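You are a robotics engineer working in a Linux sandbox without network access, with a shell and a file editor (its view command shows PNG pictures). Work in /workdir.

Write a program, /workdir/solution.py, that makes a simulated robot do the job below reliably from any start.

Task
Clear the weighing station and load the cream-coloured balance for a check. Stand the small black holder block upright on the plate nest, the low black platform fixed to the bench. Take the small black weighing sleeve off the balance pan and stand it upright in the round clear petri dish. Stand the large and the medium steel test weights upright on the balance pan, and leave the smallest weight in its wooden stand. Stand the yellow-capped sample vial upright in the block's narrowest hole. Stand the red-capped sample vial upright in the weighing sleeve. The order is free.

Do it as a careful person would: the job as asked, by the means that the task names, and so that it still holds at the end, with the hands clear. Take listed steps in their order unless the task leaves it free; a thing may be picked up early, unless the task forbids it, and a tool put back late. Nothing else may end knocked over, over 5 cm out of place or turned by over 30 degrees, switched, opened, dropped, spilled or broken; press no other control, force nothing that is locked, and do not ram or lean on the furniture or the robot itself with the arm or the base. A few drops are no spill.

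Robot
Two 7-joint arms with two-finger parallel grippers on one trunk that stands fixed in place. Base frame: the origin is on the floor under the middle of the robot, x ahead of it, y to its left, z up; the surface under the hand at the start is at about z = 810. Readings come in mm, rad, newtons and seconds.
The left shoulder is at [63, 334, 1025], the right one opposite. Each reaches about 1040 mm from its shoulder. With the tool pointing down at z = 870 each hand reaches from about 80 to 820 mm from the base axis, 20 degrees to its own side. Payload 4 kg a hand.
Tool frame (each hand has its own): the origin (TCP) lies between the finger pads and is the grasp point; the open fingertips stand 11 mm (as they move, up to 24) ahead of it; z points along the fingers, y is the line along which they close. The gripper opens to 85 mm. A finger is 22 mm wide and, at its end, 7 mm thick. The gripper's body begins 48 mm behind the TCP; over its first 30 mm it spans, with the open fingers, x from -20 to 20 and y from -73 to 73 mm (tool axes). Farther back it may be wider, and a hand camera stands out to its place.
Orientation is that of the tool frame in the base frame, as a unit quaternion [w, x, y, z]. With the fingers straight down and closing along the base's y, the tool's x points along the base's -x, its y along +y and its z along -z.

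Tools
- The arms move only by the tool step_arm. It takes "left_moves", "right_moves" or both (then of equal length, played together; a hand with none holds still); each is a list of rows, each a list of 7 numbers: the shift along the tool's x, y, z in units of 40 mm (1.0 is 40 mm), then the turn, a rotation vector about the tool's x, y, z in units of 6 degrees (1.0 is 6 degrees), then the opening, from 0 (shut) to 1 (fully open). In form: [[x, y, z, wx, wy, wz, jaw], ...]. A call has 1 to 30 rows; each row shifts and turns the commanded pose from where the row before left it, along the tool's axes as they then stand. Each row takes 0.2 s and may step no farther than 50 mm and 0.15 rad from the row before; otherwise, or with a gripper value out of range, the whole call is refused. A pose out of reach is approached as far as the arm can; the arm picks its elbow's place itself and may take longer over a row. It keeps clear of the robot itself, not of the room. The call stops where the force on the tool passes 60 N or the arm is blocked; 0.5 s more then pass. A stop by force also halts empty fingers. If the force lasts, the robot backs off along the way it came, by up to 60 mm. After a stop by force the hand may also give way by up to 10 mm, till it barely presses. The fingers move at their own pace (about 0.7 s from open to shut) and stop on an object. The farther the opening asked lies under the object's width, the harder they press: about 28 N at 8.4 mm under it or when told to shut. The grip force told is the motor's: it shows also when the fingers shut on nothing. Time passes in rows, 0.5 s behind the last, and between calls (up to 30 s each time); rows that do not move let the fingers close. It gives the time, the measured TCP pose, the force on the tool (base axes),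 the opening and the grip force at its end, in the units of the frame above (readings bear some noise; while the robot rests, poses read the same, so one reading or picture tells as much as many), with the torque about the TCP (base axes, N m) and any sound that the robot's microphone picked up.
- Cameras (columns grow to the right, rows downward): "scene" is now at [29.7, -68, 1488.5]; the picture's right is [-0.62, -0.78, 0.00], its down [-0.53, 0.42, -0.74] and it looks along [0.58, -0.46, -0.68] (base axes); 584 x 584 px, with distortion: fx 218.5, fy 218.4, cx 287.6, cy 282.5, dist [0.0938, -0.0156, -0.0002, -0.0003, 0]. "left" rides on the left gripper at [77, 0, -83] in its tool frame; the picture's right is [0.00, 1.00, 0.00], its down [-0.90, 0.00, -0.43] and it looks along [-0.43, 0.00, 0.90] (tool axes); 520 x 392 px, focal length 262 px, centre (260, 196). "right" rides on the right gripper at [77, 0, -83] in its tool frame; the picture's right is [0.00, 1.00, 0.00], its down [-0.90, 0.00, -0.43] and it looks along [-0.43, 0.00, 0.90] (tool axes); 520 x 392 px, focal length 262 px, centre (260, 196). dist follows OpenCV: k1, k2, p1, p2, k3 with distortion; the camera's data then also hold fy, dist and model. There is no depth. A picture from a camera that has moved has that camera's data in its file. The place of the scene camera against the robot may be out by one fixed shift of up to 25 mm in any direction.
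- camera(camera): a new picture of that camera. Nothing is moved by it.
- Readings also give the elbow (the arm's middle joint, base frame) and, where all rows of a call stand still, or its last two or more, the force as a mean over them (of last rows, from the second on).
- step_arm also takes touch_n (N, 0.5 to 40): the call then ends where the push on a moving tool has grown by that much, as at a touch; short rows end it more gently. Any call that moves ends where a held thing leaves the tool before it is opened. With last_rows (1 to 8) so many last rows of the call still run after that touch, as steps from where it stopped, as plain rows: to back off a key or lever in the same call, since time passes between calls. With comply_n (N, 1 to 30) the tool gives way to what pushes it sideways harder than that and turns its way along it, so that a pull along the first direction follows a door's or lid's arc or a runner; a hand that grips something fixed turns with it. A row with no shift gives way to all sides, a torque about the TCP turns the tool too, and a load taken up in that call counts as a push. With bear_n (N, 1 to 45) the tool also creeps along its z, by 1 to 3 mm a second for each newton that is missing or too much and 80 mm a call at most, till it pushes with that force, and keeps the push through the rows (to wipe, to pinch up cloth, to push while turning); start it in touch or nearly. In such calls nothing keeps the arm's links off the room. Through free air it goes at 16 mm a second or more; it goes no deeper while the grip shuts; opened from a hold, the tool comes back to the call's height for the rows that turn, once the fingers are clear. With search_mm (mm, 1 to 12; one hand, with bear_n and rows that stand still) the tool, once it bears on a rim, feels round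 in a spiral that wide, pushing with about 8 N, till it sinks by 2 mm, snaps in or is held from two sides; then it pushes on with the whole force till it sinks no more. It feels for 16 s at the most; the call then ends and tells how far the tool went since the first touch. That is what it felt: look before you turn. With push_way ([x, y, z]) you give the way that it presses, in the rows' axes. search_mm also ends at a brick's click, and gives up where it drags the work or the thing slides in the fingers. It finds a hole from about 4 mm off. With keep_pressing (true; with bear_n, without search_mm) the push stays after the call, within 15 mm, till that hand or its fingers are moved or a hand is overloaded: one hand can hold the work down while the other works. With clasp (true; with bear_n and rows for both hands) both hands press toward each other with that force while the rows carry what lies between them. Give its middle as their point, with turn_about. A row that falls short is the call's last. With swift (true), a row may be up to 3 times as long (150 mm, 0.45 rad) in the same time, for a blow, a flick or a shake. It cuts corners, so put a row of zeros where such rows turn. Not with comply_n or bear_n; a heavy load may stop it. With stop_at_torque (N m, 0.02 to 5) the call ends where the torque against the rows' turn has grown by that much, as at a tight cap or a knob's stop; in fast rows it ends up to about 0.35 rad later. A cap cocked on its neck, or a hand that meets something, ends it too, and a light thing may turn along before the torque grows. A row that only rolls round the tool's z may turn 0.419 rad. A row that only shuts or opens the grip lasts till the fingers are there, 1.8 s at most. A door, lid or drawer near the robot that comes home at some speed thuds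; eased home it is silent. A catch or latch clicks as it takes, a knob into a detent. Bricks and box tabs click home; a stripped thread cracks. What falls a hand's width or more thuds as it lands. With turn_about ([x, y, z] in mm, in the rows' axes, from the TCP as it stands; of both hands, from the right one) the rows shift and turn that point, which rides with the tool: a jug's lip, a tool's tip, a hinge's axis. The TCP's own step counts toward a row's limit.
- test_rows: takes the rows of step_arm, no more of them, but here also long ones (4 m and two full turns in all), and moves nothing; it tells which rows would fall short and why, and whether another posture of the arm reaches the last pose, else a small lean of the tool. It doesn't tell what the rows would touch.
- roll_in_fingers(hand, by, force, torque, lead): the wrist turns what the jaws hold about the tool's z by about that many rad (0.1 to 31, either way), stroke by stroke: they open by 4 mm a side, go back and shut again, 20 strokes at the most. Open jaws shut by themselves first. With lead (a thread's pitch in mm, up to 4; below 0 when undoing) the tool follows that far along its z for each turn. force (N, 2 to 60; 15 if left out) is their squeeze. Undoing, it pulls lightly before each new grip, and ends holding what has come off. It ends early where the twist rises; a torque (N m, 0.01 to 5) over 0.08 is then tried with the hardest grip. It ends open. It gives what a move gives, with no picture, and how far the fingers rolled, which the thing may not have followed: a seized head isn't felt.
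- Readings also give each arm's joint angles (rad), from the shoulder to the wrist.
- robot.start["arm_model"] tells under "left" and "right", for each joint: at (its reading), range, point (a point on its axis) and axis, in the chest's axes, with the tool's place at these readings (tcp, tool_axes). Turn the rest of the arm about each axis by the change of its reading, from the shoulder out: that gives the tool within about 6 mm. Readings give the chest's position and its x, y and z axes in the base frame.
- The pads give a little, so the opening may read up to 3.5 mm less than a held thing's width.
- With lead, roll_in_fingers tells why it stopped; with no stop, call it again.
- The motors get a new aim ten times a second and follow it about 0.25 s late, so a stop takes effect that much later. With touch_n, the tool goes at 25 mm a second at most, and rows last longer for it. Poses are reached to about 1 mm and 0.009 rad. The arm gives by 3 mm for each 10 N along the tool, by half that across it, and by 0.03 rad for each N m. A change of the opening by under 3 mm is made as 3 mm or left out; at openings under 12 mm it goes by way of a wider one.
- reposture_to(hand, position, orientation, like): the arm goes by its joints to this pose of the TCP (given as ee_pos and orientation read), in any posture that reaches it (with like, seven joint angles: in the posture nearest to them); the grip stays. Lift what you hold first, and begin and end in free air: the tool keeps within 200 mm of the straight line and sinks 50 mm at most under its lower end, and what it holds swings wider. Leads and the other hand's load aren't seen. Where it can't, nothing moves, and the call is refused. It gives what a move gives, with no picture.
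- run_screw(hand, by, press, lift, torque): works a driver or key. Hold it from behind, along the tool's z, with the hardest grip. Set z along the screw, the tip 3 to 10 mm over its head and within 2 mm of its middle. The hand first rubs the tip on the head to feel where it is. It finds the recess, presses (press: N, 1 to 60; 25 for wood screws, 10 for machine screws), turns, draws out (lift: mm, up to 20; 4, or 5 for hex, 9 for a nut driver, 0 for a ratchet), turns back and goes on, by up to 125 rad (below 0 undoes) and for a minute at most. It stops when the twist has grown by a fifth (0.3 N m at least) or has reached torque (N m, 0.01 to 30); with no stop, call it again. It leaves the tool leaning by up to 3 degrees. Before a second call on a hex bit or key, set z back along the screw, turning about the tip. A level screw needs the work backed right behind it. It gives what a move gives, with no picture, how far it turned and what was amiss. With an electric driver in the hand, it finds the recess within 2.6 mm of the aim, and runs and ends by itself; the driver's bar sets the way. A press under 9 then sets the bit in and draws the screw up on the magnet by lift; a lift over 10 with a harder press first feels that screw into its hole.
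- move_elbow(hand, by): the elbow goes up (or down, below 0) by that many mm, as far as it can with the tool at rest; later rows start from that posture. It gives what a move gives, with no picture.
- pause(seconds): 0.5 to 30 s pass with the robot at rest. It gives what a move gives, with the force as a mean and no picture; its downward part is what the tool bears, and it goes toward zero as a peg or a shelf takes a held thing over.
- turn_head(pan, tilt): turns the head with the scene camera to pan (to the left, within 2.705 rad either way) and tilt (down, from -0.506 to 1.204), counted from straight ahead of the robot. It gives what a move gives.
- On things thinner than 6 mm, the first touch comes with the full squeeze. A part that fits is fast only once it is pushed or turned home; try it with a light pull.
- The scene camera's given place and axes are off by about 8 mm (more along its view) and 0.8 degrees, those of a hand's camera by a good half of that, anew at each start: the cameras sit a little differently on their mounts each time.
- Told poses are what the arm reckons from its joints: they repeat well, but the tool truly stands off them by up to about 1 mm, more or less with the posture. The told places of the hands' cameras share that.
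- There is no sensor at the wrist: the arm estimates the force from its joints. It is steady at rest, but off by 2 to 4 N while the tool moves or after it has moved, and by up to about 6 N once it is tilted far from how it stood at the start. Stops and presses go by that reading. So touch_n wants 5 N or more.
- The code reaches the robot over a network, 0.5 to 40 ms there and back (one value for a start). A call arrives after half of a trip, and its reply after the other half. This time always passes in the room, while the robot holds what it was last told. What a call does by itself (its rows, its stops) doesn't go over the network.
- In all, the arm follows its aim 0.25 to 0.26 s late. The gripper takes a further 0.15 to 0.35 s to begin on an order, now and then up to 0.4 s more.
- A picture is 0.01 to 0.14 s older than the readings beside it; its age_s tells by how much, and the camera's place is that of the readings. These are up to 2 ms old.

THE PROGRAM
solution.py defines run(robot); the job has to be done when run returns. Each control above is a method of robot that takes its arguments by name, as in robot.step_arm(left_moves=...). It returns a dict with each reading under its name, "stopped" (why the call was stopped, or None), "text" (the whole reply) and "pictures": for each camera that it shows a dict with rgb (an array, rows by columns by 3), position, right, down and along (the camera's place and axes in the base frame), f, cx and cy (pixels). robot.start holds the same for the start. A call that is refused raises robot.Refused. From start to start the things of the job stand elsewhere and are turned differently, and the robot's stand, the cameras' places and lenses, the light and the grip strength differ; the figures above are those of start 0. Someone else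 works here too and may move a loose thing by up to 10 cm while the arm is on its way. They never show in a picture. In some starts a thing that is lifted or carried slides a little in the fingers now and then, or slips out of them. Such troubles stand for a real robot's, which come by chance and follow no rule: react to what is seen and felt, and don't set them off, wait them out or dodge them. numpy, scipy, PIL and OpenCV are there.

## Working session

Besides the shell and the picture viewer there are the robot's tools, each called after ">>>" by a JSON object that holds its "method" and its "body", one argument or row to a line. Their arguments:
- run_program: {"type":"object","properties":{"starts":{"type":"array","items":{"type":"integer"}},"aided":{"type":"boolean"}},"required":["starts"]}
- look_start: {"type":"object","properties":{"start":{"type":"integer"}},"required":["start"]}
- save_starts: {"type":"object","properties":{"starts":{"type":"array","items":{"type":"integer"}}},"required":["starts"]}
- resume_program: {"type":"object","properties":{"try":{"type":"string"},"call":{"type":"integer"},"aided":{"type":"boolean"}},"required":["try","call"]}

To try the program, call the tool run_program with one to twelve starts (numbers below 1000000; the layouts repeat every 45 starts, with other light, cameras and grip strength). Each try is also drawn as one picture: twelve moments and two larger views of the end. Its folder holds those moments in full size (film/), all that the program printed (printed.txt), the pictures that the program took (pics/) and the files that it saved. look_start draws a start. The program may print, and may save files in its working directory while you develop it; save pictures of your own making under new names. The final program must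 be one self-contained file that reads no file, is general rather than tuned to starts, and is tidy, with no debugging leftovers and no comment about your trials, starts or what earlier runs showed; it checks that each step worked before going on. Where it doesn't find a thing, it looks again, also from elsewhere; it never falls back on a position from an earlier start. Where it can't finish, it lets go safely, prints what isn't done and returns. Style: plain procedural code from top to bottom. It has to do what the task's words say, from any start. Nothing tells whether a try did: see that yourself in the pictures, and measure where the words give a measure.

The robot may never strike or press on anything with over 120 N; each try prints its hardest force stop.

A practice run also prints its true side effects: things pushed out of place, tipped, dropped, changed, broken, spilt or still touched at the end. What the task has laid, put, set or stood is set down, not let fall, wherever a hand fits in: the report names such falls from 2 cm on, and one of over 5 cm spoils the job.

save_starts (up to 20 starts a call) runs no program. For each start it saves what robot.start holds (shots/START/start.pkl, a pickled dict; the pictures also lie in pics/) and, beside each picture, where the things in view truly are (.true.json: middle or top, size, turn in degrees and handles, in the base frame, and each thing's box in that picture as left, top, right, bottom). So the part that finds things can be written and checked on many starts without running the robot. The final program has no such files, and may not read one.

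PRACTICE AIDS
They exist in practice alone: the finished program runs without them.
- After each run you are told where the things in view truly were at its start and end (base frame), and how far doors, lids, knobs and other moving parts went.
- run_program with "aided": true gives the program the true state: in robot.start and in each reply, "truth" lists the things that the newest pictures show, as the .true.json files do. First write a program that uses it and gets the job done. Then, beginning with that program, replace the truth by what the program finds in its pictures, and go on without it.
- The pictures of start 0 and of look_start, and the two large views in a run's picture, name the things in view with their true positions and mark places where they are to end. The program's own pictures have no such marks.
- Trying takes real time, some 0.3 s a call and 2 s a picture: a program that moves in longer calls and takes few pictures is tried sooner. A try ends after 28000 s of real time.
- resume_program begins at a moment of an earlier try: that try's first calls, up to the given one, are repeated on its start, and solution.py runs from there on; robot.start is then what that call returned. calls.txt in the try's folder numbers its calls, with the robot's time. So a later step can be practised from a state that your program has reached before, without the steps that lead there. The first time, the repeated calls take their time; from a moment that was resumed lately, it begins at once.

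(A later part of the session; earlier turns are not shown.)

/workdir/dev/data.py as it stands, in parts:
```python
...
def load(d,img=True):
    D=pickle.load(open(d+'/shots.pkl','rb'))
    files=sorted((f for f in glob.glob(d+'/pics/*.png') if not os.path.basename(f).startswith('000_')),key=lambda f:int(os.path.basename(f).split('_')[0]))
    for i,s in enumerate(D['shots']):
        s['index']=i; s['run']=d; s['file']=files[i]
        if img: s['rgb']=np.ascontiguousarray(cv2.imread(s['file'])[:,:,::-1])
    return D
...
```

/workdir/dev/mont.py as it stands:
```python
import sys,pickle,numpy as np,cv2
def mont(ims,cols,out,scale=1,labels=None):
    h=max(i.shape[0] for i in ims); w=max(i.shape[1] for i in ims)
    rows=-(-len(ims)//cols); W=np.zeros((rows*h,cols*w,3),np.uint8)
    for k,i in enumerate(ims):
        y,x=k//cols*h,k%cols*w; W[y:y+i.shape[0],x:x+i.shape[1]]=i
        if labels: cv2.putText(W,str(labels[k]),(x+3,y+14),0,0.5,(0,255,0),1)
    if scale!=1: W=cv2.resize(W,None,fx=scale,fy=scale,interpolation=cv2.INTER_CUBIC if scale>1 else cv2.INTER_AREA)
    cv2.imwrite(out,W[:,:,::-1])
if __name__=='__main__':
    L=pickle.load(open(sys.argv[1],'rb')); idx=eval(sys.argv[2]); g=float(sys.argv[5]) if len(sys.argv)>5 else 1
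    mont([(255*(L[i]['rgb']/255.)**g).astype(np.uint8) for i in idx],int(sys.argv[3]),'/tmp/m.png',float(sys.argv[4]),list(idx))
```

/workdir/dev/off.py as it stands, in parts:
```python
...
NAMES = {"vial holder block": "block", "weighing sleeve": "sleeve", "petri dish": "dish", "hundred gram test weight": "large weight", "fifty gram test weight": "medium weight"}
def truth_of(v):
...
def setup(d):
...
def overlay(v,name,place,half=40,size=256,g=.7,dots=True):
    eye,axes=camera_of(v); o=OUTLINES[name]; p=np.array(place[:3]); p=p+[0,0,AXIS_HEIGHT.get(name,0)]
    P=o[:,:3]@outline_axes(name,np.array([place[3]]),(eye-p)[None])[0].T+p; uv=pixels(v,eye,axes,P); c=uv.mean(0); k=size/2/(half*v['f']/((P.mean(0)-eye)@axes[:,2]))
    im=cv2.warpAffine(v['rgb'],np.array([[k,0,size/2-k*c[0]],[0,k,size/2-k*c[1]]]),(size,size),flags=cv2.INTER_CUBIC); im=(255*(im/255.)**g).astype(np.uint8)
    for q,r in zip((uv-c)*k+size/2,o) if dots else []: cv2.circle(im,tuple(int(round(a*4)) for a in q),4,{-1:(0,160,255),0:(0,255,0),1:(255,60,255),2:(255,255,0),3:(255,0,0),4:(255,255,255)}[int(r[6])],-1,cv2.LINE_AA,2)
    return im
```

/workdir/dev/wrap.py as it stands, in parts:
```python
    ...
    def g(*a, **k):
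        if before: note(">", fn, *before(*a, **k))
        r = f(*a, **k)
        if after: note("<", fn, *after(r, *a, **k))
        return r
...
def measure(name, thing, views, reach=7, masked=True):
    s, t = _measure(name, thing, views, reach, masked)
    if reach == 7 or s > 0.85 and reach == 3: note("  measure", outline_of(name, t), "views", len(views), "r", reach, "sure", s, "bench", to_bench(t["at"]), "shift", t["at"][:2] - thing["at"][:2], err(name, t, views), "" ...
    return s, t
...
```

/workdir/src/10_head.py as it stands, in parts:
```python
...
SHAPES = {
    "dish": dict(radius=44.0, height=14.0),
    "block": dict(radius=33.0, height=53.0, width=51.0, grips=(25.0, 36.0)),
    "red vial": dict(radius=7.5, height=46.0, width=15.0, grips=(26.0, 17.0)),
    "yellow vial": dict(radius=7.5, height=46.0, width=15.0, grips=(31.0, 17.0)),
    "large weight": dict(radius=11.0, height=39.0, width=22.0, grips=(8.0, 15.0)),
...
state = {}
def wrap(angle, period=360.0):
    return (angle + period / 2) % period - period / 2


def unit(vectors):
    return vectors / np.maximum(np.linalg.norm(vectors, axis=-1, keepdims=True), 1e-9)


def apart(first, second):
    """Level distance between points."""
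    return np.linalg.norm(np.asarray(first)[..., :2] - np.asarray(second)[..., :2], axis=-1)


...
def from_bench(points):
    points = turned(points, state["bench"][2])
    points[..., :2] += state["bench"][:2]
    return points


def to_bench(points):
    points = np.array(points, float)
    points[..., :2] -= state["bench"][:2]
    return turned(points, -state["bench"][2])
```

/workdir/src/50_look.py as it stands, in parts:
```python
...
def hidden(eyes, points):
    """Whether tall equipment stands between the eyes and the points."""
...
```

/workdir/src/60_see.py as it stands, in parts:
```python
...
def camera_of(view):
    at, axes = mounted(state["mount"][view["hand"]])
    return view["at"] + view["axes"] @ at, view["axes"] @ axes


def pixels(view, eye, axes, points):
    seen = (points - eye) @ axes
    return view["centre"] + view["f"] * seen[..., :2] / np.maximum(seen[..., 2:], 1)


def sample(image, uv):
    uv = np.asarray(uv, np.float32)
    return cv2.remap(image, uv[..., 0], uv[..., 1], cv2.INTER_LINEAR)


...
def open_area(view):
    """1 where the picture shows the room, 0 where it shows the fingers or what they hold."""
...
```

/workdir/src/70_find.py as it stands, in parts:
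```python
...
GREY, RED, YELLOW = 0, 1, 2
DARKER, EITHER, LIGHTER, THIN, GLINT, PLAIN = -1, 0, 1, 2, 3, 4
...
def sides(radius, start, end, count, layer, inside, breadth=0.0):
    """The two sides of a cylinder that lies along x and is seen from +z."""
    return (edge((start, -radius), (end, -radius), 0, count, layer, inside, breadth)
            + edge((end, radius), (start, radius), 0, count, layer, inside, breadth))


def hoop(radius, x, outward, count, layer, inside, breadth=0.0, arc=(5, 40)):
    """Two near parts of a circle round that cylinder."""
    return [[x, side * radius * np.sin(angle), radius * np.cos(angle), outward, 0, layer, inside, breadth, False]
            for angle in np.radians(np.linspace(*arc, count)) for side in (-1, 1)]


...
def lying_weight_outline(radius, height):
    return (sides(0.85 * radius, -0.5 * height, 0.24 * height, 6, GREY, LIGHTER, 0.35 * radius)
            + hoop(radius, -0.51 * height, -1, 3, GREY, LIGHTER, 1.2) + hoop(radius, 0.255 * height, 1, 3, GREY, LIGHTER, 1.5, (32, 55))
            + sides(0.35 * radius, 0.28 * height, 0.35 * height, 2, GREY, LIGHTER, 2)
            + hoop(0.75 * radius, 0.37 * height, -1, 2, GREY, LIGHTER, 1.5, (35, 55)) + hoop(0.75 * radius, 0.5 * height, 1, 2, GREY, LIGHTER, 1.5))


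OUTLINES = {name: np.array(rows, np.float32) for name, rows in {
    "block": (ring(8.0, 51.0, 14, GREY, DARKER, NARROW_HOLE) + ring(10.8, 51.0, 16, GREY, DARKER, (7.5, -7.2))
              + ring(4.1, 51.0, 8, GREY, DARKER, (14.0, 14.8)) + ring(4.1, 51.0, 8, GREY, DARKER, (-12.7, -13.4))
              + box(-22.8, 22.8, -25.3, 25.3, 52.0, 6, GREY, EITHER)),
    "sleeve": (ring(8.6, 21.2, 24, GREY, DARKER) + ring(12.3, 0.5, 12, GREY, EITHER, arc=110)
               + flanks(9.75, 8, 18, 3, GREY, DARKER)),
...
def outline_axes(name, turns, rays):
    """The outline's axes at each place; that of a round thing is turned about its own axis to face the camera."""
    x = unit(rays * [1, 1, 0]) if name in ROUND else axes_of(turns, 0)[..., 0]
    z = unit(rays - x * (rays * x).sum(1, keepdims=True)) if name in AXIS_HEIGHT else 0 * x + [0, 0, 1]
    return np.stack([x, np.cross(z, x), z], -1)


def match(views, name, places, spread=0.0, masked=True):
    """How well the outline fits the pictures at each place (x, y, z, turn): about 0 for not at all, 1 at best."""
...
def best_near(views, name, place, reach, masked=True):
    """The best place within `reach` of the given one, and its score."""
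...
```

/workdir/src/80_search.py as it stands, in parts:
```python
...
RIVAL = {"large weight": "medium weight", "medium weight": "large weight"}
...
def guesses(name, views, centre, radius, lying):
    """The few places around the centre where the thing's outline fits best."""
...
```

```bash
cd /workdir; awk '/t383/,/t427/' runs/027_start19/log.txt | grep -v ' r 3 ' | cut -c1-250 | head -40; echo; awk '/t486/,/t530/' runs/027_start19/log.txt | grep -v ' r 3 '| cut -c1-220 | head -40
```

```text
## t383 p38   measure yellow vial views 1 r 7 sure 3.46 bench [-11.0,-12.0,864.0] shift [0.2,0.6] err[-0.2,0.3] 
## t383 p38   measure block views 1 r 7 sure 1.23 bench [3.5,1.1,839.0] shift [1.9,0.9] err[1.3,0.4] dturn 2.1 
## t383 p38 < set_down yellow vial held False 28.50
## t383 p38 > carry medium weight right pick [382.8,-293.6,842.4,-72.8,-22.0] place [675.4,-266.1,900.4,-123.8,-22.0] cost 2.44 final True gap 32.00
226 step r 4 t384.5 [388.6,-720.0,945.5] F [0.5,-0.5,-1.8] gap 32.3 0.0 q [0.0,0.5,0.9,1.9,-0.1,0.6,-0.8]  
227 step r 1 t385.4 [388.9,-716.6,945.8] F [-0.2,-1.4,-0.6] gap 32.3 0.1 q [0.0,0.5,0.9,1.9,-0.0,0.6,-0.8]  
228 step r 11 t388.2 [487.3,-634.2,1029.1] F [-1.9,-0.3,0.0] gap 32.3 0.1 q [-0.5,0.8,0.5,0.8,-0.4,1.9,-0.2]  
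229 step r 10 t390.7 [388.7,-309.5,918.5] F [-0.3,-1.2,-0.2] gap 32.3 0.1 q [0.0,0.4,0.4,2.0,-0.5,1.1,-0.7]  
230 step r 1 t391.4 [382.2,-293.2,890.8] F [-0.3,-0.7,2.1] gap 32.3 0.0 q [0.1,0.4,0.4,2.1,-0.6,1.0,-0.6]  
## t392 p39   measure medium weight views 1 r 7 sure 1.55 bench [-19.4,425.4,810.0] shift [0.4,1.0] err[-0.1,0.7] 
## t392 p39   measure medium weight views 1 r 7 sure 1.55 bench [-19.4,425.4,810.0] shift [0.0,0.0] err[-0.1,0.7] 
233 step r 4 t393.8 [383.1,-292.7,876.7] F [-0.7,0.2,1.4] gap 32.3 0.1 q [0.1,0.4,0.4,2.1,-0.6,1.0,-0.6]  
## t395 p40   measure medium weight views 1 r 7 sure 1.41 bench [-19.2,425.7,810.0] shift [0.1,0.4] err[0.0,1.1] 
## t395 p40   measure medium weight views 2 r 7 sure 1.61 bench [-19.4,425.5,810.0] shift [-0.1,-0.2] err[-0.1,0.9] 
236 step r 2 t395.8 [383.2,-292.6,875.6] F [-1.4,0.5,1.5] gap 32.3 0.0 q [0.1,0.4,0.4,2.1,-0.6,1.0,-0.6]  
237 step r 10 t398.3 [383.5,-292.0,842.7] F [-0.9,-0.6,0.8] gap 32.3 0.0 q [0.1,0.5,0.3,2.1,-0.6,0.9,-0.5]  
238 step r 4 t400.0 [383.5,-292.0,842.8] F [-0.9,-0.5,1.2] gap 17.9 19.9 q [0.1,0.5,0.3,2.1,-0.6,0.9,-0.5]  
## t401 p40 < pick_up True 17.90
240 step r 2 t402.1 [383.8,-293.1,895.5] F [-1.4,-0.6,-1.8] gap 17.9 20.1 q [0.1,0.4,0.4,2.0,-0.5,1.0,-0.6]  
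241 step r 5 t403.3 [481.2,-342.8,933.5] F [-1.1,0.8,0.2] gap 0.0 16.4 q [0.0,0.5,0.5,1.8,-0.6,1.2,-0.9] stopped in row 4 (right hand): the held thing left the tool; the commanded pose is now the measured one 
242 step r 4 t404.6 [481.2,-342.8,933.5] F [-1.7,0.7,-0.1] gap 0.0 16.2 q [0.0,0.5,0.5,1.8,-0.6,1.2,-0.9]  
## t405 p40 TRAVEL FAILED right [675.6,-265.8,928.8,-123.8,-22.0] [481.2,-342.8,933.5,-95.6,-22.1]
## t405 p40 < set_down medium weight held True 0.00
243 step r 4 t405.9 [480.9,-342.9,974.2] F [-0.3,-0.7,-1.6] gap 0.0 16.5 q [0.0,0.4,0.5,1.7,-0.6,1.3,-1.0]  
## t406 p40 > search_around [80.0,371.3,825.0] ['medium weight']
244 step r 17 t410.0 [491.8,-342.6,986.2] F [0.6,0.5,-1.2] gap 0.0 16.3 q [0.1,0.3,0.2,1.6,-0.1,1.2,0.1]  
245 step r 4 t412.3 [491.8,-342.9,986.3] F [0.8,0.4,-1.2] gap 85.1 0.1 q [0.1,0.3,0.2,1.6,-0.1,1.2,0.1]  
248 step r 12 t416.4 [454.2,-386.9,977.9] F [0.7,1.0,-0.4] gap 85.1 0.0 q [-0.4,0.2,0.0,1.9,-0.5,1.0,1.7]  
251 step r 5 t420.6 [395.2,-320.0,936.0] F [0.1,0.7,-0.5] gap 85.1 0.1 q [-0.3,0.2,-0.1,2.0,-0.3,0.9,1.8]  
254 step r 2 t422.7 [395.3,-320.2,981.7] F [0.0,0.5,-2.8] gap 85.1 0.1 q [-0.3,0.1,-0.1,2.0,-0.3,1.1,1.8]  
255 step r 14 t426.0 [437.0,-280.6,993.9] F [-0.6,0.3,-2.1] gap 85.1 0.1 q [0.1,0.3,-0.0,1.7,-0.0,1.3,0.0]  
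## t427 p44   measure medium weight views 2 r 7 sure 1.33 bench [-9.1,435.5,810.0] shift [-8.0,7.5] err[-5.9,5.9] tilt 90 

## t486 p48   measure red vial views 1 r 7 sure 3.02 bench [369.0,-11.4,817.0] shift [0.9,-0.8] err[-0.2,-0.3] 
## t486 p48 < set_down red vial held False 29.30
## t486 p48 > carry medium weight right pick [393.6,-287.6,848.4,-81.1,-22.0] place [674.0,-271.1,906.4,-113.8,-22.0] cost 3.18 final True gap 27.00
295 step r 4 t487.7 [762.8,-725.3,898.9] F [1.8,0.1,-1.9] gap 26.2 0.0 q [-0.6,1.0,-0.3,0.9,0.3,0.8,-0.1]  
296 step r 1 t488.6 [762.9,-725.2,914.8] F [1.2,0.5,-1.3] gap 26.2 0.0 q [-0.6,1.0,-0.3,0.9,0.3,0.8,-0.1]  
297 step r 11 t491.3 [610.7,-549.1,916.8] F [0.1,-1.9,-1.0] gap 26.2 0.0 q [-0.4,0.7,-0.0,1.2,0.1,1.2,-1.0]  
298 step r 10 t493.8 [394.5,-287.8,891.9] F [-0.6,-0.8,-1.0] gap 26.2 0.0 q [-0.4,0.4,-0.3,2.0,-0.3,0.9,-1.0]  
## t495 p49   measure medium weight views 1 r 7 sure 1.04 bench [-9.0,426.9,810.0] shift [0.1,-8.6] err[-5.7,-2.8] tilt 90 
## t495 p49   measure medium weight views 1 r 7 sure 1.23 bench [-6.7,420.4,810.0] shift [2.2,-6.5] err[-3.5,-9.3] tilt 90 
301 step r 6 t496.6 [395.5,-303.1,876.7] F [-1.4,1.5,1.3] gap 26.2 0.2 q [-0.5,0.4,-0.3,2.0,-0.3,0.8,-1.0]  
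## t498 p50   measure medium weight views 1 r 7 sure 1.18 bench [-6.6,419.2,810.0] shift [0.1,-1.2] err[-3.4,-10.5] tilt 90 
## t498 p50   measure medium weight views 2 r 7 sure 1.28 bench [-6.6,419.4,810.0] shift [0.0,0.2] err[-3.4,-10.3] tilt 90 
304 step r 2 t498.6 [396.2,-303.6,876.1] F [-1.0,0.7,1.4] gap 26.2 0.0 q [-0.5,0.4,-0.3,2.1,-0.3,0.8,-1.0]  
305 step r 8 t500.7 [396.3,-303.3,847.9] F [-0.1,0.5,1.7] gap 26.2 0.4 q [-0.5,0.5,-0.3,2.1,-0.3,0.7,-0.9]  
306 step r 4 t502.4 [396.3,-303.3,848.0] F [-0.4,0.6,1.0] gap 0.0 16.4 q [-0.5,0.5,-0.3,2.1,-0.3,0.7,-0.9]  
307 step r 4 t504.4 [396.3,-303.3,848.0] F [-0.3,0.6,0.8] gap 27.0 0.1 q [-0.5,0.5,-0.3,2.1,-0.3,0.7,-0.9]  
## t506 p50 < pick_up False 27.00
## t506 p50 > forget medium weight
## t506 p50 > search_around [-6.6,419.4,825.0] ['medium weight']
309 step r 1 t506.3 [395.7,-303.7,900.6] F [0.1,-0.2,-1.2] gap 27.0 0.1 q [-0.5,0.4,-0.3,2.0,-0.3,0.9,-1.0]  
310 step r 9 t508.6 [420.0,-314.6,983.2] F [-0.8,-0.5,-1.3] gap 27.0 0.0 q [-0.3,0.3,-0.4,1.8,0.0,1.2,-0.7]  
311 step r 4 t510.7 [420.0,-314.6,983.3] F [-0.8,-0.5,-1.4] gap 85.1 0.1 q [-0.3,0.3,-0.4,1.8,0.0,1.2,-0.7]  
314 step r 18 t516.0 [411.6,-341.0,970.7] F [0.7,1.5,-0.4] gap 85.1 0.0 q [-0.8,0.2,-0.7,2.0,-0.1,0.9,1.3]  
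315 step r 5 t517.5 [387.1,-345.3,977.7] F [0.9,-0.6,-1.3] gap 85.1 0.0 q [-1.0,0.3,-0.8,2.0,-0.2,1.1,1.8]  
318 step r 2 t521.3 [371.7,-327.3,924.8] F [0.4,-0.2,-0.3] gap 85.1 0.0 q [-1.0,0.2,-0.7,2.2,-0.3,0.8,1.7]  
321 step r 1 t523.2 [370.8,-330.3,929.1] F [0.7,1.6,-2.0] gap 85.1 0.1 q [-1.0,0.2,-0.7,2.2,-0.3,0.8,1.7]  
322 step r 15 t526.7 [418.1,-350.0,976.2] F [-1.1,-0.1,-2.1] gap 85.1 0.1 q [-0.4,0.4,-0.4,1.7,0.2,1.3,-0.1]  
324 step r 1 t528.5 [428.6,-275.7,988.8] F [-0.9,-1.0,-0.8] gap 85.1 0.1 q [-0.2,0.4,-0.5,1.7,0.2,1.3,-0.2]  
## t530 p54   measure lying medium weight views 2 r 7 sure 1.14 bench [-10.5,432.5,810.0] shift [-0.1,0.2] err[-1.2,-1.2] tilt 90 
```

```bash
cd /workdir; grep -E 'large|identify' runs/027_start1/log.txt | grep '^##' | sed -E 's/^## //; s/ +measure / /' | cut -c1-150 | head -40; echo; dev/lt 027_start2 280 690 150 | grep -E 'large|FAILED' | grep -v 'v1 sure' | head -50
```

```text
t77 p18 < identify dish True
t77 p18 < identify block True
t77 p18 < identify red vial True
t77 p18 < identify yellow vial True
t77 p18 large weight views 12 r 3 sure 1.85 bench [-151.5,368.1,810.0] shift [0.2,0.0] err[0.8,-0.2] 
t77 p18 large weight views 12 r 3 sure 0.98 bench [23.7,354.5,810.0] shift [-1.0,0.0] err[134.6,113.8] 
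t77 p18 large weight views 12 r 3 sure 1.10 bench [421.4,0.6,810.0] shift [-0.5,-3.0] err[666.1,143.8] 
t77 p18 large weight views 12 r 3 sure 1.20 bench [32.7,-198.0,810.0] shift [-0.6,-1.0] err[531.0,-271.2] 
t77 p18 lying large weight views 12 r 3 sure 0.90 bench [36.7,-204.5,810.0] shift [3.4,-1.8] err[538.3,-272.9] 
t77 p18 large weight views 12 r 3 sure 0.99 bench [-20.2,155.9,810.0] shift [0.1,-0.6] err[243.7,-57.8] 
t115 p20 large weight views 2 r 7 sure 0.42 bench [-157.3,370.2,810.0] shift [-5.5,-2.6] err[-73.7,20.2] 
t125 p22 large weight views 2 r 7 sure 0.79 bench [33.5,-203.2,810.0] shift [4.2,-3.1] err[466.2,-251.3] 
t125 p22 < identify large weight False
t125 p22 < identify medium weight True
t155 p24 < identify sleeve True
t155 p24 > search_around [40.0,565.0,830.0] ['large weight']
t166 p26 large weight views 2 r 3 sure 0.90 bench [-76.8,481.8,810.0] shift [0.0,-0.4] err[-95.5,156.0] 
t166 p26 lying large weight views 2 r 3 sure 0.96 bench [199.1,588.3,810.0] shift [0.8,2.9] err[24.8,426.2] 
t166 p26 lying large weight views 2 r 3 sure 0.98 bench [150.2,492.8,810.0] shift [-1.2,-0.6] err[57.5,324.0] 
t166 p26 lying large weight views 2 r 3 sure 0.98 bench [150.2,492.8,810.0] shift [3.0,0.6] err[57.5,324.0] 
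t175 p28 lying large weight views 2 r 7 sure 0.71 bench [143.9,492.7,810.0] shift [-4.4,-4.5] err[53.2,319.5] 
t183 p30 lying large weight views 2 r 7 sure 0.67 bench [144.8,492.5,810.0] shift [-3.6,-4.0] err[53.9,320.0] 
t183 p30 < identify large weight False
t183 p30 > search_around [170.0,500.0,830.0] ['large weight']
t192 p32 lying large weight views 2 r 3 sure 0.96 bench [296.6,435.1,868.0] shift [0.8,-1.5] err[202.0,386.5] 
t192 p32 large weight views 2 r 3 sure 0.91 bench [142.5,473.6,810.0] shift [2.1,0.9] err[65.6,305.0] 
t192 p32 lying large weight views 2 r 3 sure 0.90 bench [136.9,468.7,810.0] shift [-0.5,-3.4] err[65.1,297.6] 
t192 p32 lying large weight views 2 r 3 sure 0.96 bench [296.6,435.1,868.0] shift [-2.5,-2.6] err[202.0,386.5] 
t192 p32 lying large weight views 2 r 3 sure 0.92 bench [289.3,422.1,856.0] shift [1.5,-1.0] err[206.0,372.1] 
t204 p34 lying large weight views 2 r 7 sure 0.20 bench [296.8,425.2,868.0] shift [7.1,-6.9] err[209.1,379.6] 
t213 p36 lying large weight views 2 r 7 sure 0.25 bench [297.1,424.9,868.0] shift [7.5,-6.9] err[209.5,379.6] 
t213 p36 < identify large weight False
t213 p36 > search_around [45.0,435.0,830.0] ['large weight']
t222 p38 large weight views 2 r 3 sure 1.04 bench [159.6,489.1,810.0] shift [-2.0,-0.8] err[66.9,328.1] 
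t222 p38 lying large weight views 2 r 3 sure 0.90 bench [155.2,493.2,810.0] shift [-2.0,-0.2] err[60.9,327.9] 
t222 p38 lying large weight views 2 r 3 sure 0.96 bench [157.6,494.3,810.0] shift [-1.1,-1.8] err[61.7,330.4] 
t222 p38 lying large weight views 2 r 3 sure 0.91 bench [168.4,473.0,810.0] shift [0.4,1.6] err[84.5,322.9] 
t222 p38 lying large weight views 2 r 3 sure 0.93 bench [170.3,474.1,810.0] shift [0.9,3.8] err[85.0,325.0] 
t222 p38 large weight views 2 r 3 sure 0.87 bench [150.0,475.0,810.0] shift [1.1,-2.5] err[70.0,311.4] 
t222 p38 lying large weight views 2 r 3 sure 0.92 bench [161.1,481.4,810.0] shift [3.4,0.4] err[73.4,323.7] 

t284 p33 TRAVEL FAILED right [723.2,-262.7,930.3,45.9,10.0] [395.1,-370.6,897.2,73.3,10.2]
t284 p33 < set_down large weight held True 0.00
t286 p33 > search_around [-53.1,342.9,825.0] ['large weight']
t337 p37 lying large weight v2 sure 1.46 bench [-27.3,340.2,810.0] shift [-0.5,0.6] err[0.2,-0.8] tilt 90 
t337 p37 < identify large weight True
t337 p37 > carry large weight right pick [432.6,-374.5,838.2,-8.3,-38.0] place [642.4,-510.5,842.0,74.4,52.0] cost 4.56 final False gap 31.00
t355 p39 > search_around [-14.5,338.7,825.0] ['large weight']
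t380 p43 lying large weight v2 sure 1.48 bench [-29.0,338.3,810.0] shift [-0.9,-1.1] err[-0.4,-1.6] tilt 90 
t380 p43 < identify large weight True
t380 p43 > carry large weight right pick [431.0,-376.7,838.2,-9.4,-38.0] place [642.4,-510.5,842.0,74.4,52.0] cost 4.56 final False gap 31.00
t427 p46 < set_down large weight held False 30.80
t519 p53 > carry large weight right pick [642.5,-493.7,844.4,-25.8,22.0] place [720.1,-261.7,902.4,5.9,22.0] cost 0.01 final True gap 36.00
t531 p55 large weight v2 sure 2.04 bench [200.3,218.6,810.0] shift [0.0,0.0] err[0.3,-0.3] 
t541 p55 TRAVEL FAILED right [719.8,-261.8,931.4,5.9,22.0] [692.5,-343.5,924.3,-5.2,22.1]
t541 p55 < set_down large weight held True 0.00
t542 p55 > search_around [244.8,370.4,825.0] ['large weight']
t559 p59 lying large weight v2 sure 1.65 bench [253.2,326.0,810.0] shift [-1.4,0.5] err[-0.2,0.8] tilt 90 
t559 p59 < identify large weight True
t559 p59 > carry large weight right pick [692.7,-397.1,838.8,47.6,30.0] place [737.7,-387.4,838.8,-35.3,30.0] cost 8.86 final False gap 31.00
t579 p61 TRAVEL FAILED right [737.3,-387.1,866.5,-35.3,30.0] [691.9,-397.5,905.7,47.5,30.0]
t579 p61 < set_down large weight held True 0.00
t580 p61 > search_around [244.1,316.5,825.0] ['large weight']
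t598 p65 lying large weight v2 sure 1.66 bench [265.4,215.0,810.0] shift [-1.2,2.1] err[-0.5,-0.2] tilt 90 
t598 p65 < identify large weight True
t598 p65 > carry large weight right pick [699.0,-503.0,837.1,15.8,46.0] place [642.7,-509.4,843.5,-105.6,-44.0] cost 4.89 final False gap 31.00
t643 p68 < set_down large weight held False 31.10
t643 p68 > carry large weight right pick [643.7,-490.2,844.4,-5.3,22.0] place [720.2,-241.9,902.4,7.6,22.0] cost 0.01 final True gap 36.00
t656 p70 large weight v2 sure 2.02 bench [200.4,220.1,810.0] shift [0.0,0.0] err[0.4,-0.8] 
t684 p71 < set_down large weight held False 36.10
```

```bash
cd /workdir; grep '^##' runs/027_start1/log.txt | awk '{t=substr($2,2)+0} t>=77 && t<=523' | grep -E 'search_around|err\[-?[0-9]\.[0-9],-?[0-9]\.[0-9]\]' | sed -E 's/^## //; s/ +measure / /' | cut -c1-130 | tr '\n' ';' | sed 's/> search_around//g; s/\[.large weight.\]//g'; python3 - <<'E'
exec(open('/workdir/dev/off.py').read())
V=setup('/workdir/runs/027_start1')
last=None
for v in V:
    T=truth_of(v)
    if 'large weight' in T:
        b=to_bench(T['large weight'][:3]).round()
        if last is None or apart(b,last)>3: print(v['index'],v['time'],b)
        last=b
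E
```

```text
t77 p18 dish views 12 r 3 sure 2.11 bench [130.9,-44.4,810.0] shift [-0.5,0.1] err[-0.9,0.9] ;t77 p18 block views 12 r 3 sure 2.94 bench [231.8,224.9,810.0] shift [-0.1,-1.9] err[0.5,-0.1] dturn 0.6 ;t77 p18 block views 12 r 3 sure 1.70 bench [232.7,226.3,810.0] shift [-0.5,-0.2] err[0.1,1.6] dturn -178.6 ;t77 p18 red vial views 12 r 3 sure 3.15 bench [-69.0,357.8,810.0] shift [0.0,-0.1] err[-0.4,-0.3] ;t77 p18 large weight views 12 r 3 sure 1.85 bench [-151.5,368.1,810.0] shift [0.2,0.0] err[0.8,-0.2] ;t125 p22 medium weight views 12 r 3 sure 2.32 bench [24.8,354.6,810.0] shift [-0.2,0.9] err[-0.7,-0.3] ;t125 p22 sleeve views 12 r 3 sure 1.88 bench [323.2,452.6,868.0] shift [-2.1,-1.1] err[-0.5,0.7] ;t155 p24 sleeve views 2 r 7 sure 1.82 bench [322.9,452.9,868.0] shift [-0.4,0.0] err[-0.9,0.7] ;t155 p24  [40.0,565.0,830.0] ;t183 p30  [170.0,500.0,830.0] ;t213 p36  [45.0,435.0,830.0] ;t239 p42  [-80.0,500.0,830.0] ;t268 p48  [30.0,150.0,830.0] ;t310 p54  [-50.0,120.0,830.0] ;t337 p60  [140.0,380.0,830.0] ;t384 p66  [300.0,560.0,830.0] ;t407 p72  [420.0,330.0,830.0] ;t474 p78  [420.0,60.0,830.0] ;0 7.0 [-152.  369.  810.]
19 111.3 [-119.  304.  810.]
```

```bash
cd /workdir; cat > /tmp/a.py <<'E'
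exec(open('/workdir/dev/off.py').read())
V=setup('/workdir/runs/027_start19')
t=[t for t in V[44]['truth'] if t['name']=='fifty gram test weight'][0]; print(t)
p=np.r_[t['centre'][:2],810]; print(to_bench(p))
ims=[];lab=[]
for i in (41,42,43,44,49,50,51,52,53,54,55,56):
    ims.append(overlay(V[i],'medium weight',np.r_[p,0],half=45,size=250,dots=False)); lab.append(str(i))
mont(ims,6,'/tmp/m.png',1,lab)
for vs in ((41,42),(43,44),(53,54),(41,42,43,44),(43,44,53,54),(41,42,43,44,51,52,53,54,55,56)):
    W=[V[i] for i in vs]
    best=max((measure('medium weight',dict(at=p,turn=a,lying=True),W,3) for a in range(0,360,15)),key=lambda o:o[0])
    st=measure('medium weight',dict(at=from_bench([-9.1,435.5,810]),turn=0,lying=False),W,7)
    print(vs,'lying %.2f'%best[0],to_bench(best[1]['at']),best[1]['turn'],'standing %.2f'%st[0],to_bench(st[1]['at']))
E
python3 /tmp/a.py; dev/lt 027_start19 527 600
```

```text
{'name': 'fifty gram test weight', 'centre': [398.0, -284.0, 819.0], 'size': [18.0, 18.0, 30.0], 'yaw': -123.0, 'tilt': 90, 'foot_top_z': [806.0, 832.0]}
[ -3.27 429.73 810.  ]
(41, 42) lying 1.20 [ -4.26 428.47 810.  ] 326.25 standing 1.58 [ -1.43 427.92 810.  ]
(43, 44) lying 1.22 [ -7.26 428.46 810.  ] -9.75 standing 1.33 [ -9.1 435.5 810. ]
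(53, 54) lying 0.64 [ -8.  427.2 810. ] 303.0 standing 1.29 [ -5.59 434.27 810.  ]
(41, 42, 43, 44) lying 1.18 [ -4.76 427.97 810.  ] 327.375 standing 1.30 [ -1.44 428.54 810.  ]
(43, 44, 53, 54) lying 0.88 [ -7.38 428.08 810.  ] -8.25 standing 1.20 [ -9.22 435.25 810.  ]
(41, 42, 43, 44, 51, 52, 53, 54, 55, 56) lying 0.70 [ -7.51 428.08 810.  ] -9.0 standing 1.27 [ -4.57 429.9  810.  ]
t530 p54 lying medium weight v2 sure 1.14 bench [-10.5,432.5,810.0] shift [-0.1,0.2] err[-1.2,-1.2] tilt 90 
t542 p56 lying medium weight v2 sure 1.32 bench [-10.9,432.4,810.0] shift [-0.5,0.0] err[-1.6,-1.3] tilt 90 
t542 p56 < identify medium weight True
t542 p56 > check_work
t552 p58 dish v2 sure 3.07 bench [367.4,-11.0,810.0] shift [0.2,-0.2] err[0.1,0.1] 
t552 p58 red vial v2 sure 3.13 bench [368.9,-11.2,817.0] shift [-0.1,0.2] err[-0.4,-0.0] 
t552 p58 filled sleeve v2 sure 1.49 bench [368.9,-11.2,814.0] shift [0.8,-0.5] err[-0.4,1.0] 
t560 p60 block v2 sure 1.88 bench [2.9,0.3,839.0] shift [-0.6,-0.9] err[0.7,-0.5] dturn 1.7 
t560 p60 yellow vial v2 sure 2.62 bench [-10.8,-12.0,864.0] shift [0.1,0.0] err[-0.1,0.3] 
t573 p62 large weight v2 sure 1.75 bench [313.0,472.8,868.0] shift [0.9,-1.2] err[-0.5,0.2] 
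```

View /tmp/m.png

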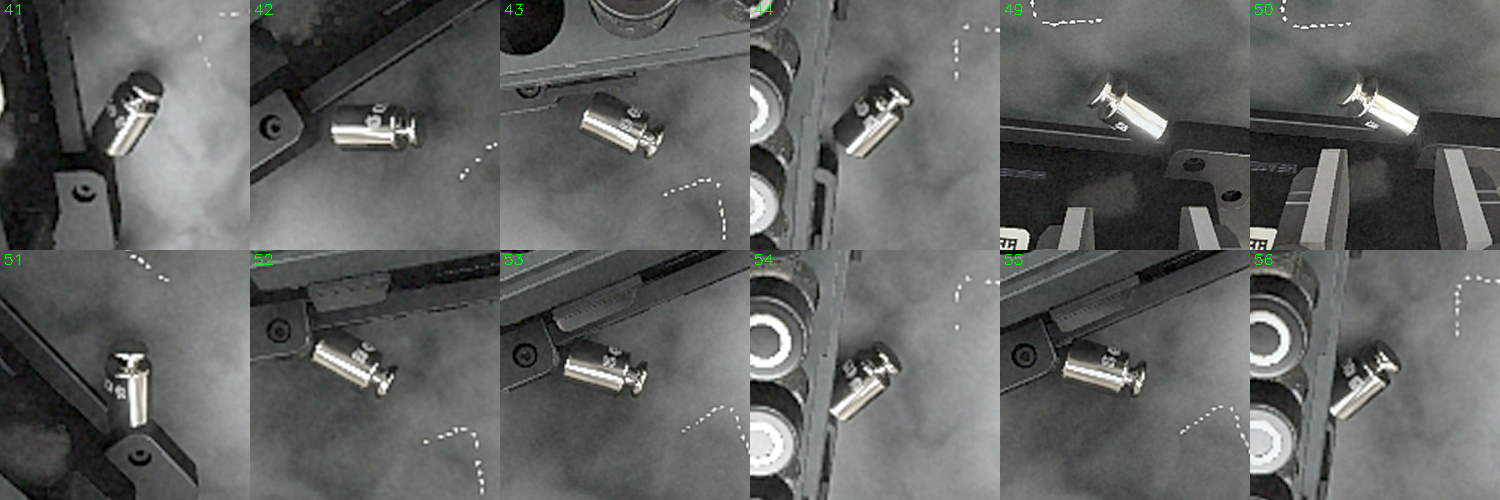

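```bash
cd /workdir; cat dev/data.py | head -30; cat > dev/lw.py <<'E'
exec(open('/workdir/dev/off.py').read())
import pickle,os
# gather episodes of lying weights: (run, name, true centre, view indices)
out=[]
for d in sorted(glob.glob('/workdir/runs/0[12]*_start*')):
    if not os.path.exists(d+'/shots.pkl'): continue
    D=pickle.load(open(d+'/shots.pkl','rb')); eps={}
    for i,s in enumerate(D['shots']):
        for t in s.get('truth') or []:
            n=NAMES.get(t['name'])
            if n and 'weight' in n and t.get('tilt',0)>70 and s.get('held')!=n and 'at' in s:
                c=np.array(t['centre']); 
                if np.linalg.norm(c-s['at'])>330: continue
                k=next((k for k in eps if k[0]==n and np.linalg.norm(np.array(k[1])-c)<1.5),(n,tuple(c)))
                eps.setdefault(k,[]).append(i)
    for k,v in eps.items():
        if len(v)>=2: out.append((d,k[0],k[1],v)); print(os.path.basename(d),k[0][:3],k[1][2],len(v),end='; ')
pickle.dump(out,open('/tmp/lw.pkl','wb'))
E
python3 dev/lw.py
```

```text
import pickle,glob,numpy as np,cv2,os
def load(d,img=True):
    D=pickle.load(open(d+'/shots.pkl','rb'))
    files=sorted((f for f in glob.glob(d+'/pics/*.png') if not os.path.basename(f).startswith('000_')),key=lambda f:int(os.path.basename(f).split('_')[0]))
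    for i,s in enumerate(D['shots']):
        s['index']=i; s['run']=d; s['file']=files[i]
        if img: s['rgb']=np.ascontiguousarray(cv2.imread(s['file'])[:,:,::-1])
    return D
KEY={'block':'vial holder block','sleeve':'weighing sleeve','large weight':'hundred gram test weight','medium weight':'fifty gram test weight','red vial':'sample vial','yellow vial':'sample vial'}
def inhand(d):
    D=load(d,False); last=None; out=[]
    for s in D['shots']:
        if s['held']:
            c=[t for t in s['truth'] if t['name']==KEY[s['held']]]
            if not c: continue
            t=min(c,key=lambda t:np.linalg.norm(np.array(t.get('centre',t.get('top')))-s['at']))
            o=s['axes'].T@(np.array(t.get('centre',t.get('top')))-s['at'])
            if last is None or last[0]!=s['held']: last=(s['held'],o)
            if np.linalg.norm(o-last[1])>1.9 or t.get('tilt',0)>1: out.append((s['index'],s['held'],np.round(o-last[1],1).tolist(),t.get('tilt')))
        else: last=None
    return out
if __name__=='__main__':
    import sys
    for d in sys.argv[1:]: print(d,inhand(d)[:12])
015_start11 med 819.0 12; 015_start23 med 819.0 21; 015_start6 lar 821.0 29; 015_start6 med 819.0 21; 016_start29 med 819.0 21; 019_start12 med 819.0 7; 019_start4 med 819.0 16; 019_start4 lar 821.0 12; 019_start4 med 876.0 14; 027_start19 med 819.0 8; 027_start19 med 819.0 8; 027_start2 lar 821.0 12; 027_start2 lar 821.0 6; 027_start2 lar 821.0 6; 027_start6 lar 821.0 6; 
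```

```bash
cd /workdir; cat > dev/lw2.py <<'E'
exec(open('/workdir/dev/off.py').read())
import pickle,os
eps=pickle.load(open('/tmp/lw.pkl','rb')); out=[]; ims=[]; lab=[]; cur=None
for d,n,c,idx in eps:
    if d!=cur: V=setup(d); cur=d
    c=np.array(c); p=np.r_[c[:2],c[2]-SHAPES[n]['radius']]
    W=[]
    for i in idx:
        v=V[i]; eye,axes=camera_of(v); uv=pixels(v,eye,axes,c)
        if 30<uv[0]<490 and 30<uv[1]<360 and np.linalg.norm(eye-c)<330 and open_area(v)[int(uv[1]),int(uv[0])] and not hidden(eye,c[None])[0] and all(np.linalg.norm(eye-camera_of(w)[0])>15 for w in W): W.append(v)
    if len(W)<2: continue
    S=[(match(W,'lying '+n,np.array([[*p,a]]),0.8)[0],a) for a in range(0,360,3)]; a=max(S)[1]
    if 'start19' in d: a=max(s for s in S if abs(wrap(s[1]+35))<25)[1]
    out.append(dict(d=d,n=n,p=p,turn=a,idx=[v['index'] for v in W])); print(os.path.basename(d),n,a,len(W),'%.2f'%(max(S)[0]/.34))
    W.sort(key=lambda v:np.linalg.norm(camera_of(v)[0]-c))
    for v in (W*4)[:4]:
        eye,axes=camera_of(v); B=outline_axes('lying '+n,np.array([a]),(eye-c)[None])[0]; h=SHAPES[n]['height']
        x,y=np.meshgrid(np.linspace(-.8*h,.8*h,160),np.linspace(.55*h,-.55*h,110))
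        P=c+x[...,None]*B[:,0]+y[...,None]*B[:,1]; ims.append(sample(v['rgb'],pixels(v,eye,axes,P))); lab.append('%d:%d'%(len(out)-1,v['index']))
pickle.dump(out,open('/workdir/dev/lw.pkl','wb'))
mont(ims,8,'/tmp/m.png',1,lab)
E
python3 dev/lw2.py
```

```text
015_start11 medium weight 141 8 1.39
015_start23 medium weight 156 8 1.68
015_start6 large weight 342 16 1.94
015_start6 medium weight 279 8 1.33
016_start29 medium weight 105 8 1.93
019_start12 medium weight 198 7 0.93
019_start4 medium weight 192 8 1.50
019_start4 large weight 219 7 1.13
019_start4 medium weight 216 3 1.80
027_start19 medium weight 318 8 1.00
027_start19 medium weight 315 4 1.14
027_start2 large weight 354 9 1.19
027_start2 large weight 48 6 1.50
027_start2 large weight 195 6 1.38
027_start6 large weight 189 6 1.74
```

View /tmp/m.png

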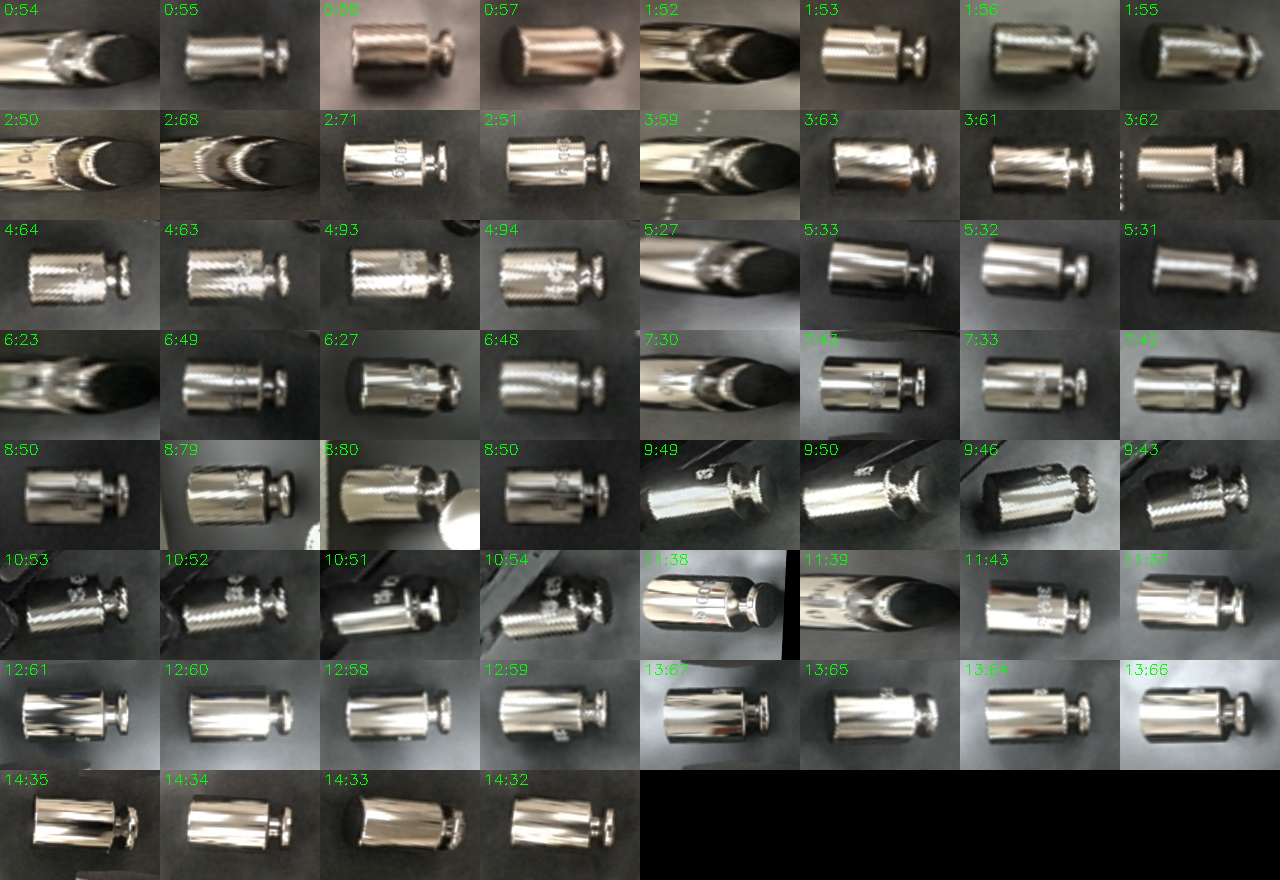

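```bash
cd /workdir; cat > dev/wset.py <<'E'
exec(open('/workdir/dev/off.py').read())
import pickle,os
# small sets of view pairs: standing weights, lying weights, and places without weights
rng=np.random.default_rng(0); L=pickle.load(open('/workdir/dev/lw.pkl','rb')); sets=[]
def pack(v): return {k:v[k] for k in ('hand','rgb','f','centre','at','axes','gap','load','index')}
def good(v,c,far=300):
    eye,axes=camera_of(v); uv=pixels(v,eye,axes,c)
    return 40<uv[0]<480 and 40<uv[1]<350 and np.linalg.norm(eye-c)<far and open_area(v)[int(uv[1]),int(uv[0])] and not hidden(eye,c[None])[0]
runs=sorted(set([e['d'] for e in L]+glob.glob('/workdir/runs/027_*')+glob.glob('/workdir/runs/021_*')))
for d in runs:
    V=setup(d); base=dict(d=d,bench=state['bench'],mount=dict(state['mount']))
    for e in L:
        if e['d']==d:
            W=[V[i] for i in e['idx'] if V[i]['gap']>84]
            for k in range(0,min(len(W)-1,6),2): sets.append(dict(base,kind='lying',n=e['n'],p=e['p'],turn=e['turn'],views=[pack(v) for v in W[k:k+2]]))
    if d[14:17] not in ('021','027'): continue
    for n in RIVAL:
        eps={}
        for v in V:
            T=truth_of(v).get(n)
            if T is not None and T[4]<5 and v['held']!=n and good(v,T[:3]+[0,0,20]): eps.setdefault(tuple(np.round(T[:3]/6)),[]).append((v,T))
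        for W in eps.values():
            z=min((810,856,868),key=lambda z:abs(z-W[0][1][2]))
            if len(W)>1:
                a=W[rng.integers(len(W))]; b=max(W,key=lambda w:np.linalg.norm(w[0]['at']-a[0]['at']))
                sets.append(dict(base,kind='standing',n=n,p=np.r_[a[1][:2],z],turn=0,views=[pack(a[0]),pack(b[0])]))
V=setup('/workdir/runs/027_start1'); base=dict(d='1',bench=state['bench'],mount=dict(state['mount']))
for i in range(21,82,2):
    c=[]
    for v in V[i:i+2]:
        eye,axes=camera_of(v); r=axes@unit(np.array([0,-.1,1])); c.append(eye+r*(835-eye[2])/r[2])
    if apart(c[0],c[1])<25: sets.append(dict(base,kind='none',n='large weight',p=np.r_[np.mean(c,0)[:2],810],turn=0,views=[pack(v) for v in V[i:i+2]],truth=[truth_of(v) for v in V[i:i+2]]))
pickle.dump(sets,open('/tmp/wset.pkl','wb')); print({k:sum(s['kind']==k for s in sets) for k in ('lying','standing','none')})
ims=[]
for s in [s for s in sets if s['kind']=='standing'][:60]:
    state.update(bench=s['bench'],mount=s['mount']); ims.append(overlay(s['views'][0],s['n'],np.r_[s['p'],0],half=26,size=120,dots=False,g=.8))
mont(ims,12,'/tmp/m.png',1,['']*60)
E
python3 dev/wset.py
```

```text
{'lying': 35, 'standing': 76, 'none': 31}
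```

View /tmp/m.png

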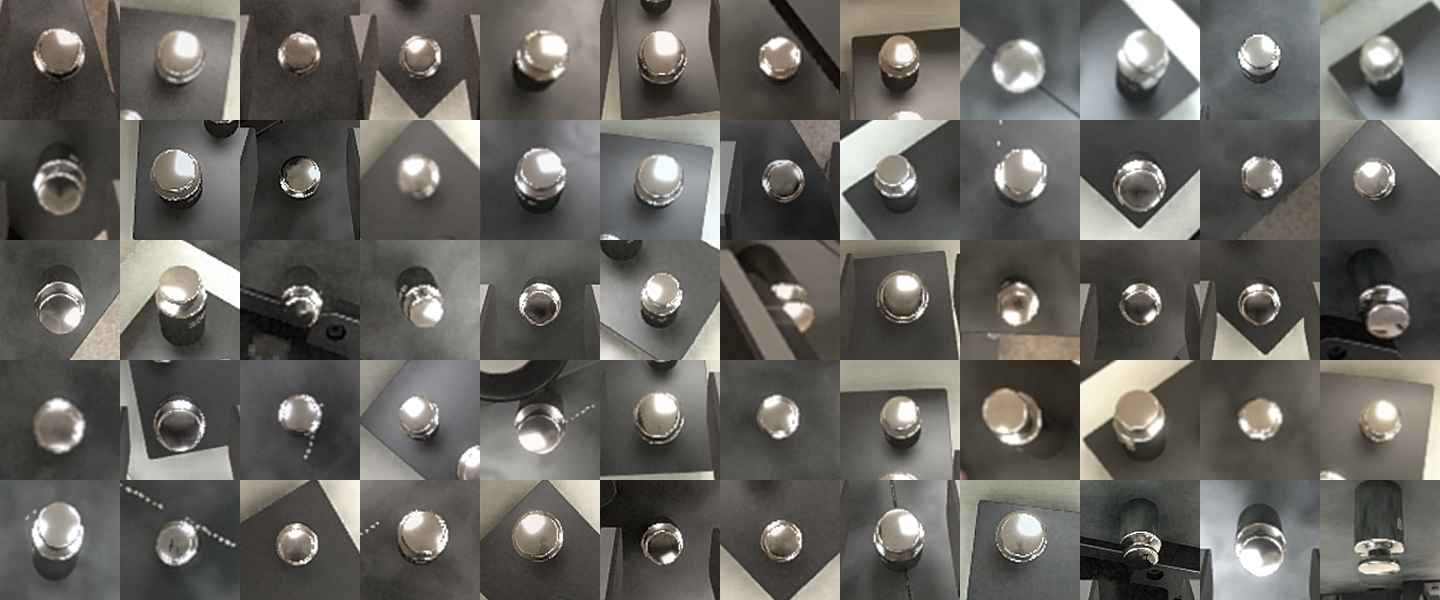

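```bash
cd /workdir; cat > dev/wtest.py <<'E'
exec(open('/workdir/dev/off.py').read())
import pickle
sets=pickle.load(open('/tmp/wset.pkl','rb'))
def use(s): state.update(bench=s['bench'],mount=s['mount'],things={})
def best(s,n,lying,radius):
    use(s); G=guesses(n,s['views'],s['p'],radius,lying)[:3]
    o='lying '+n if lying else n
    R=[best_near(s['views'],o,np.r_[g['at'],g['turn']],2) for g in G]
    return max(R,key=lambda r:r[1]) if R else (np.zeros(4),0)
def evaluate(fn,tag):
    for n,(r,h) in (('large weight',(11,39)),('medium weight',(9,30))): OUTLINES['lying '+n]=np.array(fn(r,h),np.float32)
    L=[s for s in sets if s['kind']=='lying']; R=[best(s,s['n'],True,12) for s in L]
    tr=np.array([r[1] for r in R]); e=np.array([apart(r[0],s['p']) for r,s in zip(R,L)]); t=np.array([abs(wrap(r[0][3]-s['turn'])) for r,s in zip(R,L)])
    st=np.array([best(s,s['n'],True,14)[1] for s in [s for s in sets if s['kind']=='standing'][::3]])
    no=np.array([best(s,n,True,90)[1] for s in [s for s in sets if s['kind']=='none'][::2] for n in ['medium weight']])
    k=np.percentile(np.r_[no],90)
    print(tag,'k %.2f'%k,'true',np.sort(tr/k)[[0,1,2,3,5,8,17]],'err>3:',(e>3).sum(),'turn>12:',(t>12).sum(),'on standing',np.sort(st/k)[-4:],'none',np.sort(no/k)[-3:],flush=True)
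if __name__=='__main__':
    t=time.time()
    evaluate(lying_weight_outline,'v0'); print(time.time()-t)
    def v1(r,h): return lying_weight_outline(r,h)+sides(r,-.48*h,.22*h,4,GREY,EITHER)
    evaluate(v1,'v1')
    def ends(r,h,n=4): return (hoop(r,-.51*h,-1,n,GREY,LIGHTER,1.2,(5,50))+hoop(r,.255*h,1,3,GREY,LIGHTER,1.5,(32,55))+sides(.35*r,.28*h,.35*h,2,GREY,LIGHTER,2)
            +hoop(.75*r,.37*h,-1,2,GREY,LIGHTER,1.5,(35,55))+hoop(.75*r,.5*h,1,3,GREY,LIGHTER,1.5))
    def v2(r,h): return sides(.85*r,-.5*h,.24*h,4,GREY,LIGHTER,.35*r)+ends(r,h)
    evaluate(v2,'v2')
    def v3(r,h): return sides(.8*r,-.5*h,.24*h,6,GREY,GLINT,.5*r)+ends(r,h)
    evaluate(v3,'v3')
    def v4(r,h): return sides(.65*r,-.5*h,.24*h,6,GREY,GLINT,.6*r)+ends(r,h)
    evaluate(v4,'v4')
    def v5(r,h): return sides(.85*r,-.5*h,.24*h,6,GREY,EITHER,.35*r)+ends(r,h)
    evaluate(v5,'v5')
E
python3 dev/wtest.py
```

```text
v0 k 0.34 true [0.98 1.15 1.21 1.23 1.28 1.43 1.67] err>3: 3 turn>12: 2 on standing [1.03 1.17 1.18 1.35] none [0.91 1.09 1.13]
15.918958902359009
v1 k 0.35 true [0.99 1.04 1.18 1.25 1.31 1.37 1.56] err>3: 3 turn>12: 2 on standing [1.07 1.14 1.15 1.31] none [0.96 1.04 1.08]
v2 k 0.31 true [1.01 1.19 1.24 1.29 1.46 1.5  1.66] err>3: 2 turn>12: 1 on standing [1.12 1.2  1.21 1.29] none [0.94 1.06 1.24]
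v3 k 0.37 true [1.05 1.14 1.19 1.2  1.28 1.33 1.49] err>3: 3 turn>12: 3 on standing [1.03 1.12 1.14 1.22] none [0.92 1.08 1.1 ]
v4 k 0.37 true [1.08 1.17 1.25 1.26 1.3  1.38 1.53] err>3: 4 turn>12: 1 on standing [1.03 1.04 1.15 1.28] none [0.95 1.05 1.08]
v5 k 0.38 true [0.93 1.11 1.2  1.29 1.32 1.36 1.49] err>3: 2 turn>12: 1 on standing [1.03 1.04 1.16 1.19] none [0.94 1.06 1.16]
```

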